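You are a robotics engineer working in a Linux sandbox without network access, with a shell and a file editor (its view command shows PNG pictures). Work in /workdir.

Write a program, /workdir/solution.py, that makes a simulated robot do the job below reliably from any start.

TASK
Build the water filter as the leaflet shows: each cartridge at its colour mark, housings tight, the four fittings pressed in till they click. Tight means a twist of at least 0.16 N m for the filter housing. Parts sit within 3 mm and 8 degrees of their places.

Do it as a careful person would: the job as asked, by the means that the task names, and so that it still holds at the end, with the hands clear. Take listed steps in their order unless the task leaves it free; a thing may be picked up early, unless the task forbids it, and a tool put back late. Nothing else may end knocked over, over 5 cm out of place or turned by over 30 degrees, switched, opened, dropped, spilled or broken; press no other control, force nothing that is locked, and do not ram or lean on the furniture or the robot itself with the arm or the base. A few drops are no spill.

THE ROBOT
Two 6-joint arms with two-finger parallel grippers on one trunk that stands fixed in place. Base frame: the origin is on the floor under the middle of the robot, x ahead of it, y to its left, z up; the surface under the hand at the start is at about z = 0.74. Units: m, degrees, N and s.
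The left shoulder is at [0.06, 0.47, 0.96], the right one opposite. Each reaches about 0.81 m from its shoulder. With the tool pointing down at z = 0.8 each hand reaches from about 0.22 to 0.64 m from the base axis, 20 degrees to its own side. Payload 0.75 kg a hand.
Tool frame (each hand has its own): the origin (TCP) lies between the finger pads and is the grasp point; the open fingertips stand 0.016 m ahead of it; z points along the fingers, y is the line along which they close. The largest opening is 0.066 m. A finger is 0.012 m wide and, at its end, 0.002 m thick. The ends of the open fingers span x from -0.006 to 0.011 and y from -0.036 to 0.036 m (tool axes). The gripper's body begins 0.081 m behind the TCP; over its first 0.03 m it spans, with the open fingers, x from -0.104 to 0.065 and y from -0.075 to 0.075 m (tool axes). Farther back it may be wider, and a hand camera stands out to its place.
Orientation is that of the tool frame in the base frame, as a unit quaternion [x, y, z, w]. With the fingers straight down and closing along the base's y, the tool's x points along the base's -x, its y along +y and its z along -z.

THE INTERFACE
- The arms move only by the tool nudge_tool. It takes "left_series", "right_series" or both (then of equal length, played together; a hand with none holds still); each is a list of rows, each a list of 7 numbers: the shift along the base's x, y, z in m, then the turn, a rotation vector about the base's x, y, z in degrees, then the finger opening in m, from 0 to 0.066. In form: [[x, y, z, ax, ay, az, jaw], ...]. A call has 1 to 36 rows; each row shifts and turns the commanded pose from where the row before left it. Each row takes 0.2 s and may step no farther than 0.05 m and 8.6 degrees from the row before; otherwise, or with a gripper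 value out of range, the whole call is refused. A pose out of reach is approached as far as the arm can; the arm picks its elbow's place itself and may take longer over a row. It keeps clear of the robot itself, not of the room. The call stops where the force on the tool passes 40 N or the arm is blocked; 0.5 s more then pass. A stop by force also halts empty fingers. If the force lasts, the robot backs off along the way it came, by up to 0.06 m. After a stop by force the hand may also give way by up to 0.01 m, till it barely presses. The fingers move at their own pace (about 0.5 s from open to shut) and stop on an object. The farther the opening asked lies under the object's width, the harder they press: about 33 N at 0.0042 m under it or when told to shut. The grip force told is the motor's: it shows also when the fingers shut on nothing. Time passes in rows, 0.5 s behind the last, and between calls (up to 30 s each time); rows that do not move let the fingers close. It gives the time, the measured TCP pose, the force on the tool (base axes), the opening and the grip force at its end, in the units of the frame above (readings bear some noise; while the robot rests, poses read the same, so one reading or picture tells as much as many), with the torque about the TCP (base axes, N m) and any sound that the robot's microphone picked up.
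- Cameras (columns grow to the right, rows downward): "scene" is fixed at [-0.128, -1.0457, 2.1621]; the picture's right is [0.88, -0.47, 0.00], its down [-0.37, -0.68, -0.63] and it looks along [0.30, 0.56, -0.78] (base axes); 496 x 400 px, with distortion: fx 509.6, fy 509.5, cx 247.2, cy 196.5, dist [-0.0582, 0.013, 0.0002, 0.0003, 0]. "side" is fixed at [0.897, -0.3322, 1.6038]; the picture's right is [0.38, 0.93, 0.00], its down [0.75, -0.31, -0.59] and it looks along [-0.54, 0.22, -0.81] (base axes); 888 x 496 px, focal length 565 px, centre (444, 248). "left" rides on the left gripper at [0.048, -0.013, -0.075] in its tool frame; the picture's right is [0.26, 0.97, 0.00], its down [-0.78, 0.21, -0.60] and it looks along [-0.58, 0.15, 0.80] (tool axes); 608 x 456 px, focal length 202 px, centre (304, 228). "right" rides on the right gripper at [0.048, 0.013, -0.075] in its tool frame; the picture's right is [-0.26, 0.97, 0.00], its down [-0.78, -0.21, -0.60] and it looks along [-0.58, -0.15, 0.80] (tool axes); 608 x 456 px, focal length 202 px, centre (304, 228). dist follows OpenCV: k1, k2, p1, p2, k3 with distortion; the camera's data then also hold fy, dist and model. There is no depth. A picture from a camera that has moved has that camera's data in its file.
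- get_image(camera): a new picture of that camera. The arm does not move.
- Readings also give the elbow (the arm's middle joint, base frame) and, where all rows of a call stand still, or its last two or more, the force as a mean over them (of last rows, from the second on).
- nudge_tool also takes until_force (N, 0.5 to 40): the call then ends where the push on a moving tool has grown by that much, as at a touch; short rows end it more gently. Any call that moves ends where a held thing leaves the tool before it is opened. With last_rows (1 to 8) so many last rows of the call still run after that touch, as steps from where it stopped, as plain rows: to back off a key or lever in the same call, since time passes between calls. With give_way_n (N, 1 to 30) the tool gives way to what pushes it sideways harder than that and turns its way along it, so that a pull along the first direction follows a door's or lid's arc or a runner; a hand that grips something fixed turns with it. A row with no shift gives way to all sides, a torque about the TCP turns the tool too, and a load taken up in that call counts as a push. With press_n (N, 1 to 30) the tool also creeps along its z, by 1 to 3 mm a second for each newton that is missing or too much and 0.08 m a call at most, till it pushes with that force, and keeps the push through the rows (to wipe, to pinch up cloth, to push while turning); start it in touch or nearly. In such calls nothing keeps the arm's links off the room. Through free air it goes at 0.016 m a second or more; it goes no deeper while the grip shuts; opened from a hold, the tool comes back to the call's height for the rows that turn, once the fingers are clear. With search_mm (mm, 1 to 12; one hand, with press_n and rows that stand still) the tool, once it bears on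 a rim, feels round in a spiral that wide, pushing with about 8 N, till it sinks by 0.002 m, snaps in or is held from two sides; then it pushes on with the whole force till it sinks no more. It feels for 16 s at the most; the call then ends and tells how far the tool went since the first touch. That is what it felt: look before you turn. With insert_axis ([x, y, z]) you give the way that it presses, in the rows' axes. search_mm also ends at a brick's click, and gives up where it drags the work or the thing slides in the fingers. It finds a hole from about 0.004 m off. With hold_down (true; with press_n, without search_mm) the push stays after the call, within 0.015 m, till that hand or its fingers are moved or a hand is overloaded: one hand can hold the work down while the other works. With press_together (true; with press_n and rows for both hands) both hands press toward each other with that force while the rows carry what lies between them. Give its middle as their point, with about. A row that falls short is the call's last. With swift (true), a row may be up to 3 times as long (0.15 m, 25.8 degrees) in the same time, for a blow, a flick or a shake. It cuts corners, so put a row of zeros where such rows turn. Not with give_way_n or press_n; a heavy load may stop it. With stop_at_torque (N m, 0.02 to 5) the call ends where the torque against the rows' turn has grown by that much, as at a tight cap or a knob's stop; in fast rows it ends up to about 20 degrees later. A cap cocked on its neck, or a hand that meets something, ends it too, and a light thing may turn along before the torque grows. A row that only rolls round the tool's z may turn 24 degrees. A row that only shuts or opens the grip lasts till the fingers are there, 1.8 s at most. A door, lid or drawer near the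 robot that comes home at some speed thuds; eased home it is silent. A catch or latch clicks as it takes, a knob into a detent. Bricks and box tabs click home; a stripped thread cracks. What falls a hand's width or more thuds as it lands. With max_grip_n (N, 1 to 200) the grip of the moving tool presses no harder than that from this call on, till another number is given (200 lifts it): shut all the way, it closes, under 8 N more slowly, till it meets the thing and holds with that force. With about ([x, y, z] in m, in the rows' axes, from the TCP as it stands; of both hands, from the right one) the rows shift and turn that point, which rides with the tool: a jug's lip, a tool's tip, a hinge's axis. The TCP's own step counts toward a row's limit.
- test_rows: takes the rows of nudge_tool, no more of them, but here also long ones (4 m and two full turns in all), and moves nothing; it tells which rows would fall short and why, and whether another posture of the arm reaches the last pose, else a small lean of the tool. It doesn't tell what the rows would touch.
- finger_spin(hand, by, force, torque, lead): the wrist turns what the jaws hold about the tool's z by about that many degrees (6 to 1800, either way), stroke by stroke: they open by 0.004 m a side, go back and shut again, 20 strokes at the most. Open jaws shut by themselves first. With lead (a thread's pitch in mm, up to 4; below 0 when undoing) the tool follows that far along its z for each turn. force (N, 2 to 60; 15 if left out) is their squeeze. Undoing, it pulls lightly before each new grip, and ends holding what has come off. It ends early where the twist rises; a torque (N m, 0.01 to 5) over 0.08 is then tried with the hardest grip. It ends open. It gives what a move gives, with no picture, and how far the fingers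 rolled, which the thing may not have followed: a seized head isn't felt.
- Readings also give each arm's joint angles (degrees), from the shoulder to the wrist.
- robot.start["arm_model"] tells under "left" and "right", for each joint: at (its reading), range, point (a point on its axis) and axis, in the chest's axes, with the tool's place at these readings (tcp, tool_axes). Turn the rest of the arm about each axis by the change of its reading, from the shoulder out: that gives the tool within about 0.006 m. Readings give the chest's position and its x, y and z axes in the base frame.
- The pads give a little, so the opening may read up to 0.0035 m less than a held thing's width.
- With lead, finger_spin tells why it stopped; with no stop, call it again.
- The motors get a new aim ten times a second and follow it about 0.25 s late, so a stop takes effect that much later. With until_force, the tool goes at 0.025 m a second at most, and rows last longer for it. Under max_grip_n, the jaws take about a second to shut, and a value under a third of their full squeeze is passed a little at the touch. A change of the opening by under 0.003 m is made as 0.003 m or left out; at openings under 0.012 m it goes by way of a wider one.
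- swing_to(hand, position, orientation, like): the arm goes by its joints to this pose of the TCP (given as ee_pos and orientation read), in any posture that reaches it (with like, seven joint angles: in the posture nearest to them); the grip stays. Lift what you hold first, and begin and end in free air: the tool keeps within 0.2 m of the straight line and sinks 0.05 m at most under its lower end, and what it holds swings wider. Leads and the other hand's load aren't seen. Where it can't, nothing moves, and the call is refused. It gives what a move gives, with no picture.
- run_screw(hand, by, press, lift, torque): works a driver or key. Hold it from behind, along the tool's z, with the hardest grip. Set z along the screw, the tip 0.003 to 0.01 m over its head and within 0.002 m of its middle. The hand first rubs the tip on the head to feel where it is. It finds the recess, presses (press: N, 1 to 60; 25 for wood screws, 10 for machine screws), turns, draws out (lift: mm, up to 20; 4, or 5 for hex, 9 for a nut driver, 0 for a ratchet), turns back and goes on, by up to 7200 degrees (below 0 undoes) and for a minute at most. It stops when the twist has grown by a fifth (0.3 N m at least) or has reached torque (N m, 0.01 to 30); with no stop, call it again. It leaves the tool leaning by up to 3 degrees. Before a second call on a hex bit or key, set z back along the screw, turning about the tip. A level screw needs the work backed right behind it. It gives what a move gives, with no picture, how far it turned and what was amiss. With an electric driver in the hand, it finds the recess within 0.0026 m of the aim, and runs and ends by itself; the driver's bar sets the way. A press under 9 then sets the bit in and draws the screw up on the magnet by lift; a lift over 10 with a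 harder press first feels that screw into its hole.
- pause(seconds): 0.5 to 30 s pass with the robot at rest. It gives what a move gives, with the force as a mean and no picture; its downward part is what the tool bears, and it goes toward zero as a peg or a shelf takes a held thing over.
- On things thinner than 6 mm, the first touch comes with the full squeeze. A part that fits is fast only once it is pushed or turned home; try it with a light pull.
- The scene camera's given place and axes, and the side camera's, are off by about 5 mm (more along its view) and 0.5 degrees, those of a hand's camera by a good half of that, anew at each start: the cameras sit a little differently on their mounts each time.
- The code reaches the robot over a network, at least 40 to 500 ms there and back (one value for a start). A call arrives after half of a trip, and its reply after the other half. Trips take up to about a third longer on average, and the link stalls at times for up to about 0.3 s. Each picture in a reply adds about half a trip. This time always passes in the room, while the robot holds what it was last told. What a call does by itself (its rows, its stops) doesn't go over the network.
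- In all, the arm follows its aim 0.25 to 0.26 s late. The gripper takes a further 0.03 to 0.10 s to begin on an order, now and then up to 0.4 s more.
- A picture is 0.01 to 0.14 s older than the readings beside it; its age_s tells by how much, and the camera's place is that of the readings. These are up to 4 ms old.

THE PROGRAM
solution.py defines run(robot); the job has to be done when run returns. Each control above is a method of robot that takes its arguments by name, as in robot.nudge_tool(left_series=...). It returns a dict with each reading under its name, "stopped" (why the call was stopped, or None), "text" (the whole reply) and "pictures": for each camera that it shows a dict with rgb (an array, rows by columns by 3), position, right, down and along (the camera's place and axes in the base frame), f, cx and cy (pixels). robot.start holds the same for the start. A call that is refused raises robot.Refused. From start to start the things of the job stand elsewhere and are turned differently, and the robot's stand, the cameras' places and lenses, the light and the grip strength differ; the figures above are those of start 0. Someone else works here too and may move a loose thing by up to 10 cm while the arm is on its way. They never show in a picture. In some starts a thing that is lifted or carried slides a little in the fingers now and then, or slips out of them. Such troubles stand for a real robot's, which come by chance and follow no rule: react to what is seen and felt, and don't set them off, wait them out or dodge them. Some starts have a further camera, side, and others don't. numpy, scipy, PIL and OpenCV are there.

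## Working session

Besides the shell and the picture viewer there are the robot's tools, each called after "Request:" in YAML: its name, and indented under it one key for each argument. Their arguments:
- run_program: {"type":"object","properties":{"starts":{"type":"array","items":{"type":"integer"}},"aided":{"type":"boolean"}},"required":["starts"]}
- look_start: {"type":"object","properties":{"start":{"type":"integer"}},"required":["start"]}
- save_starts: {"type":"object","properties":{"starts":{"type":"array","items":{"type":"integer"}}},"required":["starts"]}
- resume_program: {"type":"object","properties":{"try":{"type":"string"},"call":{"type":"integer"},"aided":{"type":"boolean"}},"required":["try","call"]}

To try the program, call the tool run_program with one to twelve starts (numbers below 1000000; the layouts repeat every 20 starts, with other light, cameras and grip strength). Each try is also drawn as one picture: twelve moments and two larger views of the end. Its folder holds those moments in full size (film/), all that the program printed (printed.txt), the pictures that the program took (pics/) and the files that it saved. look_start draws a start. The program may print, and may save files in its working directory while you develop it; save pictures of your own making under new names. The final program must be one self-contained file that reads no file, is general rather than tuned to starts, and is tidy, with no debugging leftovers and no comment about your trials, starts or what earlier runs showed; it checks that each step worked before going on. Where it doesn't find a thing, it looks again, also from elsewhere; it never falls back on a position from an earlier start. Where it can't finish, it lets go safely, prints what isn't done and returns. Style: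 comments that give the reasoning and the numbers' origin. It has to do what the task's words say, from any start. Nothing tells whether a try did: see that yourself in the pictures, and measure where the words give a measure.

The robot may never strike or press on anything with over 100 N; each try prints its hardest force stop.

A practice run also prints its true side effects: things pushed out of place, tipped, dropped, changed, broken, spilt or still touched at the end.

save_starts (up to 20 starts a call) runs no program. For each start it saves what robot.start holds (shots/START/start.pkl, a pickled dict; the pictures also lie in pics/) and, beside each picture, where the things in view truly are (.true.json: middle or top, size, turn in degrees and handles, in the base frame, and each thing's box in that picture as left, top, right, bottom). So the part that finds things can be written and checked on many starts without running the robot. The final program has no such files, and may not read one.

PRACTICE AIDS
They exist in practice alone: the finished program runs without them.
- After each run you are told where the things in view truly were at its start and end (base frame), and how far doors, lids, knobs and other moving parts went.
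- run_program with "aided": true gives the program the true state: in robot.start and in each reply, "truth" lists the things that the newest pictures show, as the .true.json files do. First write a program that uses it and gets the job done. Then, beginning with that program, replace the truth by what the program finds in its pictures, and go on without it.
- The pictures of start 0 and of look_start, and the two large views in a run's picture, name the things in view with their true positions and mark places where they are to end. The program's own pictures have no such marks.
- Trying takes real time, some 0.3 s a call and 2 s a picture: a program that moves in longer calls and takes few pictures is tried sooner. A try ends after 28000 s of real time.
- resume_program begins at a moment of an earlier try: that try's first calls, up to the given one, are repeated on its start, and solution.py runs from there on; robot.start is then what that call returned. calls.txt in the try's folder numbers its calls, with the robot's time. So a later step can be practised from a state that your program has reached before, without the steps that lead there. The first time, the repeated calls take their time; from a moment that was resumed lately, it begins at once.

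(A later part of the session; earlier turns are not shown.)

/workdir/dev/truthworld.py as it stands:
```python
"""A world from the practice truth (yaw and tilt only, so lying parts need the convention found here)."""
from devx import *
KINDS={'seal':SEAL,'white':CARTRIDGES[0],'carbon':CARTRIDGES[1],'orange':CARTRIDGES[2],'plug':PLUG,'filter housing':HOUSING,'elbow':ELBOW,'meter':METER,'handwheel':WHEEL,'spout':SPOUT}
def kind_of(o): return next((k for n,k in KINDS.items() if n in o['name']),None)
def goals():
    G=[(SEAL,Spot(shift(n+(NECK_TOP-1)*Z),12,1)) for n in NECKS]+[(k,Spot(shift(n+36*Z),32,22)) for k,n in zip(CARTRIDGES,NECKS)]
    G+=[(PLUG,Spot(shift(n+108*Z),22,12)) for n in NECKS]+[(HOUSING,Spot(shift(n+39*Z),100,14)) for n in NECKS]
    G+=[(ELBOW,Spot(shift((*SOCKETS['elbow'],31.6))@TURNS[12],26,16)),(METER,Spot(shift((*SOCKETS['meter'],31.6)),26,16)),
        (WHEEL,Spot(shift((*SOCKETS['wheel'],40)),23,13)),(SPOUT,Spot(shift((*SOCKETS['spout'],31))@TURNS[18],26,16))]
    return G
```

```bash
cd /workdir && cat dev/hx.py && cat solution.py && wc -l src/*.py
```

```text
"""Practice harness: logs what the job does against the truth, and keeps checkpoints."""
import os,io,traceback
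os.environ['OMP_NUM_THREADS']=os.environ['OPENBLAS_NUM_THREADS']='1'
from devx import *
from truthworld import kind_of
cv2.setNumThreads(1)
ALL={k.name:k for k in CARTRIDGES+[SEAL,PLUG,HOUSING,ELBOW,METER,WHEEL,SPOUT]}
class S: R=None; ts=None; tag='x'; deep=0; verbose=False; fits=[]
def f1(v): return '['+' '.join('%.1f'%x for x in np.ravel(v))+']'
def tilt(p): return np.arccos(np.clip(p[2,2],-1,1))/DEG
def tell(part):
    """Truth minus belief."""
    if S.ts is None: return ''
    c=[o for o in truths(S.R,S.ts) if kind_of(o) is part.kind]
    if not c: return 'unseen'
    o=min(c,key=lambda o:norm(o['p']-part.middle)); extra={k:v for k,v in o.items() if k not in ('name','centre','size','yaw','tilt','foot_top_z','box','p')}
    return 'T-B%s t%s/%.0f%s%s'%(f1(o['p']+[.45,-.45,0]-part.middle),o['tilt'],tilt(part.pose),'' if part.kind.round and part.kind not in (METER,HOUSING) else ' y%d/%.0f'%(o['yaw'],np.arctan2(part.pose[1,0],part.pose[0,0])/DEG),extra or '')
def tip(a): c,r=hand_balls(a.tool(),a.width); return (c[:,2]-r)[r<5].min()-NECK_TOP
def L(*a): log('#%d t%.0f'%(S.R.n,S.R.t),*a)
def extra(r):
    known=('stops so far','time','stopped','text','truth','pictures','chest')
    ex={k:v for k,v in r.items() if not k.startswith(('left_','right_')+known) and 'joints allow' not in k}
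    return (' STOP '+r['stopped'] if r['stopped'] else '')+(' '+str(ex) if ex else '')
def hookup(owner,name,after=None,before=None):
    f=getattr(owner,name)
    def g(*a,**k):
        if before: before(*a,**k)
        t=time.process_time(); r=f(*a,**k); S.dt=time.process_time()-t
        if after: after(r,*a,**k)
        return r
    setattr(owner,name,g)
def onlook(v,a):
    v.tool=v.pose@invert(a.mount())
    pickle.dump((S.tag,v.pose,v.tool,(v.image*255+.5).astype(np.uint8),truths(S.R,S.ts) if S.ts is not None else [],v.fingers,[(p.kind.name,p.pose,p.fitted) for p in a.world.parts],a.part and a.world.parts.index(a.part),a.world.slip,a.world.leaflet,a.gain),open('v_%04d_%s.pkl'%(S.R.n,S.tag),'wb'))
    if v.share<.5: L('  LOW share %.2f'%v.share)
def onsend(r,a,*x,**k):
    if extra(r) or S.verbose: L('  sent',a.name[0],k or '',extra(r))
D6=np.repeat([1,DEG],3)
def install():
    hookup(lib.Arm,'look',onlook); hookup(lib.Arm,'send',onsend)
    hookup(lib,'inspect',lambda v,a:L('  inhand','/'.join('%.2f'%x for x in S.fits[-2:]),'at',f1(place(a.part.pose)),'moved',f1(a.part.middle-S.mid),tell(a.part),'w%.1f'%a.width),lambda a:setattr(S,'mid',a.part.middle))
    hookup(lib,'push',lambda r,a,T,force,*x,**k:L('  push',force,'err',f1(difference(a.tool(),T)/D6),tell(a.part),'Fz%.1f'%r[a.name+'_contact_force'][2],'tip %.1f'%tip(a) if a.part.kind is SEAL else ''))
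    hookup(lib.Arm,'hold',lambda r,a,p:L('  hold w%.1f'%a.width,'lean %.0f'%(180-tilt(a.tool())),tell(p)))
    hookup(lib,'let_go',lambda r,a,*x:L('  let go'))
    hookup(lib,'route',lambda r,w,arms,part,*x,**k:S.deep or L(' route',part.kind.name[:6],'%.1f'%r[0],r[1].name,'row',r[2],[(place(s.pose).round().astype(int).tolist(),round(tilt(s.pose))) for s in r[3][:-1]] or '','%.0fs'%S.dt if S.dt>2 else ''))
    hookup(lib,'best_stroke',lambda r,*x:L('  stroke',r[0].name,'lean %.0f'%(180-tilt(r[1])),'z %.0f'%r[1][2,3],'angle %.0f'%(r[2]/DEG)))
    hookup(lib,'sweep',lambda r,a,seat,g,to,turned,*x,**k:r[0]>0 and L('  sweep %.0f+%.0f'%(turned/DEG,r[0]/DEG),'Tz',a.twist,'F',f1(r[1][a.name+'_contact_force']),'w%.1f'%a.width,tell(S.part),'slip',f1(a.world.slip/[1,1,DEG])))
    hookup(lib.Job,'confirm',lambda r,j,p,v:L('  confirm',r,'%.2f'%S.pres,'moved',f1(p.middle-S.mid),tell(p)),lambda j,p,v:setattr(S,'mid',p.middle))
    hookup(lib.Job,'hunt',lambda r,j,p,*x:L('  hunted',p.kind.name,'q%.2f'%p.quality,f1(p.middle),tell(p)))
    hookup(lib,'fit',lambda r,*a,**k:setattr(S,'fits',S.fits[-1:]+[r[0]])); hookup(lib,'presence',lambda r,*a:setattr(S,'pres',r))
    hookup(lib.Job,'gone',lambda r,j,p,v:r and L('  GONE',p.kind.name,tell(p)))
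    hookup(lib,'tamp',lambda r,a,s:L('  tamped',tell(S.part)),lambda a,s:L('  TAMP q%.2f'%S.part.quality,f1(difference(S.part.pose,s.pose)/D6),tell(S.part)))
    hookup(lib.Job,'check',lambda r,j,a,p,s:L('  check','q%.2f'%p.quality,f1(difference(p.pose,s.pose)/D6),tell(p),'slip',f1(j.world.slip/[1,1,DEG])))
    hookup(lib.Job,'survey',lambda r,j:L('stock',' '.join('%s%.2f'%(p.kind.name[:3],p.quality) for p in j.world.parts),[k.name[:3] for k in j.marks or []]))
    hookup(lib.Job,'install',None,lambda j,p,g,k:(setattr(S,'part',p),L('STEP',S.tag,f1(p.middle),'tilt %.0f'%tilt(p.pose),'wall %.0f'%(time.time()-T0))))
    hookup(lib.Job,'make_room',None,lambda j,p,*x:L(' make room for',p.kind.name))
    hookup(lib.Job,'recover',None,lambda j:L(' recover'))
    f=lib.Job.possible
    def possible(*a):
        S.deep+=1
        try: return f(*a)
        finally: S.deep-=1
    lib.Job.possible=possible
    def init(s,*a): Exception.__init__(s,*a); S.deep or S.R is None or L('TROUBLE',*a)
    lib.Trouble.__init__=init
T0=time.time()
class Late(BaseException): pass
def cap(seconds):
    def late(*a,**k):
        if time.time()-T0>seconds: raise Late()
    hookup(lib.Arm,'send',None,late)
def steps(job,chosen,after=None):
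    """Runs these steps; goes on after trouble if the hands are empty."""
    try:
        for n in chosen:
            step=job.steps()[n]; S.tag='%s%d'%(step[0].name[:3],n); t=S.R.t
            try: job.do(*step); L('DONE',S.tag,'in %.0f'%(S.R.t-t))
            except Exception as e:
                L('FAILED',S.tag,traceback.format_exc() if not isinstance(e,Trouble) else e)
                job.recover()
            checkpoint(job,str(n+1))
            if after: after(job,n)
        job.park(*job.arms)
    except Late: L('LATE')
    except Exception: L('ABORT',traceback.format_exc())
    L('END cpu %.0f wall %.0f'%(time.process_time(),time.time()-T0))
class P(pickle.Pickler):
    def persistent_id(s,o):
        if isinstance(o,Kind): return 'K'+o.name
        if isinstance(o,Shape): return next(('S'+n for n,k in ALL.items() if k.shape is o),None)
        if isinstance(o,Rec): return 'R'
class U(pickle.Unpickler):
    def find_class(s,m,n): return (S.R.Refused if S.R else KeyboardInterrupt) if 'Refused' in n else super().find_class(m,n)
    def persistent_load(s,i): return S.R if i=='R' else ALL[i[1:]] if i[0]=='K' else ALL[i[1:]].shape
def checkpoint(job,name):
    with open('ck_%s.pkl'%name,'wb') as f: pickle.dump((S.R.n,S.ts),f); P(f).dump(job)
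    L('CHECKPOINT',name)
def restore(robot,path):
    with open('/workdir/runs/'+path,'rb') as f:
        n,S.ts=pickle.load(f); S.R=robot and Rec(robot,n); return U(f).load()
def begin(robot):
    S.R=Rec(robot); S.ts=true_stand(robot.start) if 'truth' in robot.start else None; return S.R
START=int(re.findall(r'\d+',os.getcwd()+'0')[-1])//10
def shot(f):
    """A kept view with the world as it was believed: view, world, held part."""
    tag,pose,tool,rgb,T,fingers,parts,held,slip,leaflet,gain=pickle.load(open(f,'rb'))
    v=View(dict(rgb=rgb,f=202.5,cx=304,cy=228),pose); v.tool,v.things,v.rgb,v.fingers,v.tag=tool,T,rgb,fingers,tag
    global W0
    if W0 is None: W0=World(true_stand(recs(f.split('/')[-2])[0][2]) if T else np.eye(4))
    W=W0; W.parts=[]; W.slide(slip); W.leaflet=leaflet
    for n,p,fitted in parts: W.parts.append(Part(ALL[n],p)); W.parts[-1].fitted=fitted
    balance(v,W,gain); return v,W,None if held is None else W.parts[held]
W0=None
def vfile(run,n): return min(glob.glob('/workdir/runs/%s/v_*'%run),key=lambda f:abs(int(f.split('/v_')[1][:4])-n-.1))
def crop(v,p,r,size=320,parts=()):
    d=norm(p-v.eye); z=unit(p-v.eye); x=unit(np.cross(v.pose[:3,1],z)); y=np.cross(z,x); g=np.linspace(-r,r,size)
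    im=np.ascontiguousarray(cv2.remap(v.rgb,v.project(p+g[None,:,None]*x+g[:,None,None]*y).astype(np.float32),None,cv2.INTER_CUBIC)[...,::-1])
    for (shape,pose),c in zip(parts,((0,0,255),(0,255,0),(255,255,0))):
        Q=carry(pose,shape.outline(carry(invert(pose),v.eye))[0]); Q=Q[v.sees(Q)]
        for u in ((((Q-v.eye)*(d/dot(Q-v.eye,z))[...,None])@np.c_[x,y])/r+1)*(size-1)/2: cv2.circle(im,tuple(u.round().astype(int).tolist()),1,c,-1)
    return im
def sheet(ims,cols=4,out='/tmp/p.png'):
    ims=list(ims); cols=min(cols,len(ims)); ims+=[0*ims[0]]*(-len(ims)%cols); cv2.imwrite(out,np.vstack([np.hstack(ims[k:k+cols]) for k in range(0,len(ims),cols)]))
import sys;sys.path.insert(0,'/workdir/dev')
from hx import *
def run(robot):
    install(); cap(2300); K=START%20
    tight=lib.Job.tight
    def ramp(job,arm,seat,grasp,az,housing):
        ok=tight(job,arm,seat,grasp,az,housing); L('  tight',ok)
        if ok and K in (0,5,11):
            for k in range(1,9):
                lib.sweep(arm,seat,grasp,az-(3+4*k)*DEG,housing.turned,0.2,rest=4,may_stop=True,max_grip_n={0:20,5:200,11:14}[K])
                L('   ramp',k,arm.twist,f1(difference(arm.tool(),seat.pose@turn(Z,az)@grasp)/D6))
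                if k%2==0: arm.look(); L('   ',tell(housing),f1(job.world.slip/[1,1,DEG]))
        return ok
    lib.Job.tight=ramp
    press=lib.press
    def twisting(arm,spot):
        press(arm,spot)
        if K in (6,16) and arm.part.fitted and arm.part.kind is not WHEEL:
            L('   before',tell(arm.part),arm.twist); T=arm.tool()
            for a in (6,0):
                arm.line(about(place(spot.pose),Z,a*DEG)@T,0.15,free=False,may_stop=True); L('   turned',a,tell(arm.part),arm.twist)
    lib.press=twisting
    job=lib.Job(begin(robot)); S.tag='survey'; job.survey(); checkpoint(job,'0')
    plan={0:[0,3,6,9,15],5:[1,4,7,10,15],9:[2,5,8,11],11:[0,3,6,9],18:[1,4,7,10],
          1:[0,1,2,15,14,13,12],2:[0,1,2,15,14,13,12],12:[0,1,2,15,12,13,14]}.get(K,[12,13,14,15,0,1,2])
    steps(job,plan)
   150 src/a_base.py
   207 src/b_view.py
   145 src/c_shapes.py
   227 src/d_parts.py
   280 src/e_arm.py
   204 src/f_plan.py
   296 src/g_sight.py
   131 src/h_skills.py
   411 src/i_job.py
  2051 total
```

```bash
cd /workdir && cat src/e_arm.py
```

```text
# ------------------------------------------------------------------ the arms
SIDES = {'left': 1, 'right': -1}
# The hand cameras in their tool frames, as the readings have them.
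MOUNTS = {'left': axes((0.2569, 0.9664, -0.0005), (-0.7753, 0.2058, -0.597), (-0.5769, 0.1538, 0.8022), (48.5, -13.0, -74.0)),
          'right': axes((-0.256, 0.9667, -0.0005), (-0.7754, -0.2055, -0.5971), (-0.5773, -0.1525, 0.8022), (48.1, 12.8, -74.6))}
# What may be wrong in the readings, as standard deviations: six joint zeros, the camera's place and turn on
# its mount, the shoulder's place (with the first guess of the board's) and its tilt.
ERRORS = np.r_[np.array([2, 1, 1, 3, 2.5, 3]) * DEG, [4] * 3, [0.3 * DEG] * 3, 12, 12, 5, [0.6 * DEG] * 2]
# What that model leaves unexplained in one picture's camera pose.
JITTER = np.diag(np.r_[[0.35] * 3, [0.07 * DEG] * 3] ** 2)
# From readings at rest: each joint hangs behind its aim by so much per mm of gravity's lever, and friction holds
# it back by its play whichever way it moves. On top of that every move ends with a random scatter.
DROOP = np.array([0, 2.26, 2.0, 2.35, 1.8, -1.1]) * DEG / 1000
PLAY = np.array([0.27, 0.7, 0.44, 0.12, 0.1, 0.28]) * DEG
SCATTER = np.diag(np.r_[[0.6] * 3, [0.14 * DEG] * 3] ** 2)
# Torque per lag of each joint, from the force readings when pressing on the board (N m per degree).
STIFFNESS = np.array([1.1, 4.2, 3.8, 0.8, 1.65, 0.5]) / DEG
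# Edges of a finger's outline in the tool frame, y counted from its inner face: two ends and the outward direction.
FINGER_EDGES = np.array([[(7.4, 0.06, 16.31), (1.0, -0.12, 15.91), (0, -0.3, 1)],
                         [(-2.6, 0.29, 12.75), (-15.48, 3.82, -23.72), (-1, -1, 0)],
                         [(9.06, 3.79, 12.51), (14.97, 16.24, -16.5), (1, 0.3, 0.3)]])


class Arm:
    """One arm: its calibration against the board, and motion that allows for the joints' friction."""

    def __init__(self, robot, name, world):
        self.robot, self.name, self.world, self.stand = robot, name, world, world.stand
        point = np.array(robot.start['arm_model'][name]['point'][1])
        self.shoulder = shift(np.round(1000 * (point + robot.start['chest position'])))
        self.errors, self.spread = np.zeros(len(ERRORS)), np.diag(ERRORS ** 2)
        self.sights, self.finger_sights, self.gain = [], [], np.ones(3)
        self.jaw, self.rows = OPEN, []
        self.part = self.row = self.taken = self.held = None
        self.take(robot.start)
        self.lead = np.r_[np.zeros(6), PLAY]                            # learnt offsets and plays
        self.lead_spread = np.diag(np.r_[[0.03 * DEG] * 6, 0.2 * PLAY] ** 2)
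        self.reset_aim()

    # -- where things truly are
    def base(self, errors=None):
        errors = self.errors if errors is None else errors
        return self.stand @ self.shoulder @ shift(errors[12:15]) @ turn(np.r_[errors[15:17], 0])

    def tool(self, q=None):
        return self.base() @ forward((self.q if q is None else q) + self.errors[:6])

    def mount(self, errors=None):
        return moved(MOUNTS[self.name], (self.errors if errors is None else errors)[6:12])

    def camera(self, q, errors):
        return self.base(errors) @ forward(q + errors[:6]) @ self.mount(errors)

    def joints(self, tool):
        return wrap(inverse(invert(self.base()) @ tool) - self.errors[:6])

    def clearance(self, tools, jaw, without, limit):
        """The room round hand and forearm. A fingertip may come nearer to the ground than to other things."""
        centres, radii = hand_balls(tools, jaw, SIDES[self.name])
        elbow, wrist, _ = links(np.nan_to_num(inverse(invert(self.base()) @ tools)))
        forearm = place(wrist)[:, None] + np.array([0.2, 0.4, 0.6])[:, None] * place(elbow - wrist)[:, None]
        centres, radii = np.concatenate([centres, carry(self.base(), forearm)], 1), np.r_[radii, 45, 45, 45]
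        low = self.world.ground(centres[:, radii < 3]) - radii[radii < 3]
        return np.where(low.min(1) > 0.7, self.world.distance(centres, radii, without, limit, ground=3).min(1), low.min(1))

    def camera_slope(self, q):
        pose = self.camera(q, self.errors)
        nudges = np.diag(ERRORS * 1e-3)
        return pose, np.array([difference(self.camera(q, self.errors + d), pose) / d.sum() for d in nudges]).T

    def look(self):
        """A picture whose camera is placed by the fixed edges in it; it also refines the calibration."""
        picture = self.robot.get_image(camera=self.name)['pictures'][self.name]
        q = inverse(invert(self.shoulder) @ camera_pose(picture) @ invert(MOUNTS[self.name]))
        pose, slope = self.camera_slope(q)
        view = View(picture, pose)
        centres, radii = hand_balls(pose @ invert(self.mount()), self.width)
        view.fingers = centres[:2 * len(FINGER)], radii[:2 * len(FINGER)]
        spread = slope @ self.spread @ slope.T + JITTER
        world, slip = self.world, self.world.slip
        doubt = view.focal[0] * np.sqrt(np.trace(spread[3:, 3:])
                                        + (np.trace(spread[:3, :3]) + np.trace(world.slip_spread)) / 200 ** 2)    # pixels
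        stages = [(40, (5, 3, 2), 6000), (12, (3, 2, 1.5), 500), (5, (1.5, 1), 0)]
        information, view.share = register(view, world, spread, stages[0 if doubt > 6 else 1 if doubt > 2 else 2:])
        if view.share > 0.3:
            firm = np.linalg.inv(world.slip_spread)
            own = np.linalg.inv(information + block_diag(1e-9 * np.eye(6), firm))[:6, :6]
            world.slip_spread = np.linalg.inv(information + block_diag(np.linalg.inv(spread), firm))[6:, 6:]
            self.sights.append((q, view.pose, np.linalg.inv(own + JITTER), slope))
            self.calibrate()
        else:
            view.move(pose)
            world.slide(slip)
        self.take(self.reply)
        self.gain = balance(view, world, self.gain)
        return view

    def sight_fingers(self, view):
        """Finds the camera's place on its mount from the outline of the empty fingers."""
        share = np.linspace(0, 1, 9)[:, None]
        points, along, outward = (np.vstack(column) for column in zip(*[
            ((a + (b - a) * share + self.width / 2 * Y) * flip, (b - a + 0 * share) * flip, (out + 0 * share) * flip)
            for a, b, out in FINGER_EDGES for flip in ((1, 1, 1), (1, -1, 1))]))
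        kept, view.pose = view.pose, self.mount()
        spread = self.spread[6:12, 6:12] + JITTER
        for span, widths, tries in ((30, (4, 2), 3000), (6, (2, 1), 0), (4, (1,), 0)):
            pixels, normal, gain = view.across(points, along, outward)
            steps, colours = profiles(view.image, pixels, normal, span)
            grey = np.sqrt(colours.mean(2))
            dark = np.roll(grey, 5, axis=1) < 0.55
            found, weight = peaks(steps, dark * 2 * gaussian_filter1d(grey, 1.5, axis=1, order=1) / 0.03)
            jacobian = -np.c_[gain, np.cross(points - view.eye, gain)]
            _, x, information, matched = align(found, weight, jacobian, difference(self.mount(), view.pose),
                                               spread, widths, tries)
            view.pose = moved(view.pose, x)
        if matched.mean() > 0.5:
            self.finger_sights.append((difference(view.pose, MOUNTS[self.name]), information / 2))
            self.calibrate()
        view.pose = kept

    def calibrate(self):
        """Fits the errors to all sights; one that disagrees with the rest loses its weight."""
        self.sights = self.sights[:12] + self.sights[12:][-40:]
        q, poses, weights, slopes = (np.array(column) for column in zip(*self.sights))
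        for step in range(4):
            information, pull = np.diag(ERRORS ** -2.0), -self.errors / ERRORS ** 2
            for mount, weight in self.finger_sights:
                information[6:12, 6:12] += weight
                pull[6:12] += weight @ (mount - self.errors[6:12])
            miss = difference(poses, self.camera(q, self.errors))
            trust = 1 / (1 + min(step, 1) * np.einsum('ni,nij,nj->n', miss, weights, miss) / 25)
            weighted = np.swapaxes(slopes, 1, 2) @ weights * trust[:, None, None]
            self.spread = np.linalg.inv(information + (weighted @ slopes).sum(0))
            self.errors = self.errors + self.spread @ (pull + np.einsum('nij,nj->i', weighted, miss))

    # -- motion
    def take(self, reply):
        """Keeps this arm's readings."""
        pose = shift(1000 * np.array(reply[self.name + '_ee_pos']))
        pose[:3, :3] = Rotation.from_quat(reply[self.name + '_orientation']).as_matrix()
        self.q = inverse(invert(self.shoulder) @ pose)
        self.width = 1000 * reply[self.name + '_grip_width']
        self.twist = reply[self.name + '_wrist_torque'][2]
        self.reply = reply
        if self.part:
            self.part.pose = self.tool() @ self.held

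    @staticmethod
    def lead_terms(q, way):
        """The droop, and what the plays are multiplied by. The shoulder's friction grows with its load."""
        elbow, wrist, tool = (pose[..., :3, :] for pose in links(q))
        hand = place(tool) - place(wrist)
        levers = np.stack([np.cross(axis, lever)[..., 2] for axis, lever in (
            (Z, hand), (elbow[..., 1], place(wrist)), (elbow[..., 1], place(wrist) - place(elbow)),
            (elbow[..., 2], hand), (wrist[..., 1], hand), (tool[..., 2], 100 * tool[..., 0]))], -1)
        return DROOP * levers, way * np.where(np.arange(6) == 1, 0.15 + np.abs(levers) / 590, 1)

    def aim_for(self, q, way):
        droop, friction = self.lead_terms(q, way)
        return q + droop + self.lead[:6] + friction * self.lead[6:]

    def reset_aim(self):
        """Rows only add to the robot's commanded pose; this makes it known without moving the arm."""
        self.aim = forward(self.aim_for(self.q, 0))
        pose = self.shoulder @ self.aim
        self.take(self.robot.swing_to(hand=self.name, position=(place(pose) / 1000).tolist(),
                                      orientation=Rotation.from_matrix(pose[:3, :3]).as_quat().tolist(),
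                                      like=self.reply[self.name + '_joint angles']))

    def queue(self, aims):
        """Adds rows that command these joint aims to those that wait to be sent."""
        units = np.repeat([1000, DEG], 3)
        for pose in forward(np.array(aims)):
            step = difference(pose, self.aim)
            for goal in between(self.aim, pose, int(max(norm(step[:3]) / 49, norm(step[3:]) / (8.5 * DEG))) + 1):
                row = (difference(goal, self.aim) / units).round(4)     # as the robot will round it
                self.rows.append([*row.tolist(), round(self.jaw / 1000, 4)])
                self.aim = moved(self.aim, row * units)

    def send(self, may_stop=False, **options):
        """Runs the rows that wait. Gives whether they were stopped, which is trouble unless it is looked for."""
        rows, self.rows = self.rows, []
        for k in range(0, len(rows), 36):
            self.take(self.robot.nudge_tool(**{self.name + '_series': rows[k:k + 36]}, **options))
            if 'snap' in str(self.reply.get('heard')) and self.part and self.part.kind in FITTINGS:
                self.part.fitted = True
            if 'pop' in str(self.reply.get('heard')):
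                self.world.loosen(place(self.tool()))
            stopped = self.reply['stopped'] or next((key for key in self.reply if 'out of reach' in key), None)
            if stopped:
                self.reset_aim()
                if not may_stop:
                    raise Trouble(f'the {self.name} arm stopped: {stopped}')
                return True
        return False

    def follow(self, path, pace=1.0, rest=3, free=True, bend=0, **options):
        """Runs through joint positions at so much of the top speed. Each aim leads its joint by the friction."""
        path = np.vstack([self.q, path])
        if np.isnan(path).any():
            raise Trouble(f'out of the {self.name} arm\'s reach')
        poses = forward(path)
        steps = difference(poses[1:], poses[:-1])
        cost = np.max([norm(steps[:, :3]) / 42, norm(steps[:, 3:]) / (7.5 * DEG),
                       np.abs(np.diff(path, axis=0)).max(1) / (10 * DEG)], axis=0) / pace + 1e-6
        clock = np.r_[0, np.cumsum(cost)]
        # The waist overshoots after a sudden stop, so the speed falls off over the last rows.
        for count in range(1, 999):
            speed = np.minimum(np.minimum((np.arange(count) + 1) / 2, 1), 0.07 * 2.0 ** np.minimum(np.arange(count)[::-1], 9) / pace)
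            if speed.sum() >= clock[-1]:
                break
        marks = np.r_[0, np.cumsum(speed)] / speed.sum() * clock[-1]
        path = np.stack([np.interp(marks, clock, joint) for joint in path.T], -1)
        ways, reach, turned = [np.zeros(6)], path[0], path[0]
        for q in path[1:]:
            going = np.abs(q - reach) > 0.03 * DEG
            ways.append(np.where(going, np.sign(q - reach), ways[-1]))
            turned = np.where(ways[-1] == ways[-2], turned, reach)
            reach = np.where(going, q, reach)
        ways[0] = ways[1]                                              # the first row only takes up the play
        aims = self.aim_for(path, np.array(ways)) + bend
        self.queue([*aims] + [aims[-1]] * rest)
        stopped = self.send(**options)
        if free and rest >= 2:
            self.learn_lead(ways[-1], np.abs(reach - turned) > 0.8 * DEG)
        return stopped

    def learn_lead(self, way, went):
        """A Kalman step for the joints that have moved clearly one way."""
        scatter = np.linalg.inv(jacobian(self.q))[went]
        terms = np.c_[np.eye(6), np.diag(self.lead_terms(self.q, way)[1])][went]
        surprise = wrap(inverse(self.aim) - self.aim_for(self.q, way))[went]
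        self.lead_spread[:6, :6] += (0.008 * DEG) ** 2 * np.eye(6)
        doubt = np.linalg.inv(terms @ self.lead_spread @ terms.T + scatter @ SCATTER @ scatter.T
                              + (0.04 * DEG) ** 2 * np.eye(went.sum()))
        if surprise @ doubt @ surprise < 40:                            # else the hand has touched something
            gain = self.lead_spread @ terms.T @ doubt
            self.lead = self.lead + gain @ surprise
            self.lead_spread = self.lead_spread - gain @ terms @ self.lead_spread

    def line(self, tool, pace=0.3, **options):
        """Moves the tool straight to a pose."""
        step = difference(tool, self.tool())
        count = int(max(norm(step[:3]) / 5, norm(step[3:]) / (3 * DEG))) + 1
        return self.follow(self.joints(between(self.tool(), tool, count)), pace, **options)

    def settle(self, tool, within, weights=(1, 1, 0.4)):
        """Moves again while the scatter leaves a miss; its upright part matters less."""
        for _ in range(3):
            if norm((place(tool) - place(self.tool())) * weights) > within:
                self.line(tool, rest=2)

    def relax(self):
        """The next move first takes away what the aims push with."""
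        self.queue([self.aim_for(self.q, 0)] * 2)

    def bend(self, force, point, twist=(0, 0, 0)):
        """How far the aims must lead the joints for the hand to push with this force (N) at this point."""
        moment = np.cross(point - place(self.tool()), force) / 1000 + twist
        wrench = spin(invert(self.base()), np.array([force / 1000, moment])).ravel()
        return wrench @ jacobian(self.q) / STIFFNESS

    def grip(self, jaw):
        """The next move first brings the fingers to this opening; they may begin 0.4 s late."""
        self.jaw = float(np.clip(jaw, 0, OPEN))
        self.queue([inverse(self.aim)] * 3)

    def holds(self, width):
        """Whether the fingers have shut on something of this width; the pads give by up to 3.5 mm."""
        return max(width - 5, 1.5) < self.width < width + 2.5

    def hold(self, part):
        """From now on the part goes with the hand: as it was taken, till a picture tells better."""
        self.part = part
        self.taken = self.held = invert(self.tool()) @ part.pose

    def regard(self, turned):
        """Counts the held part as so turned in its own frame."""
        self.taken, self.held = self.taken @ turned, self.held @ turned
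        self.take(self.reply)
```

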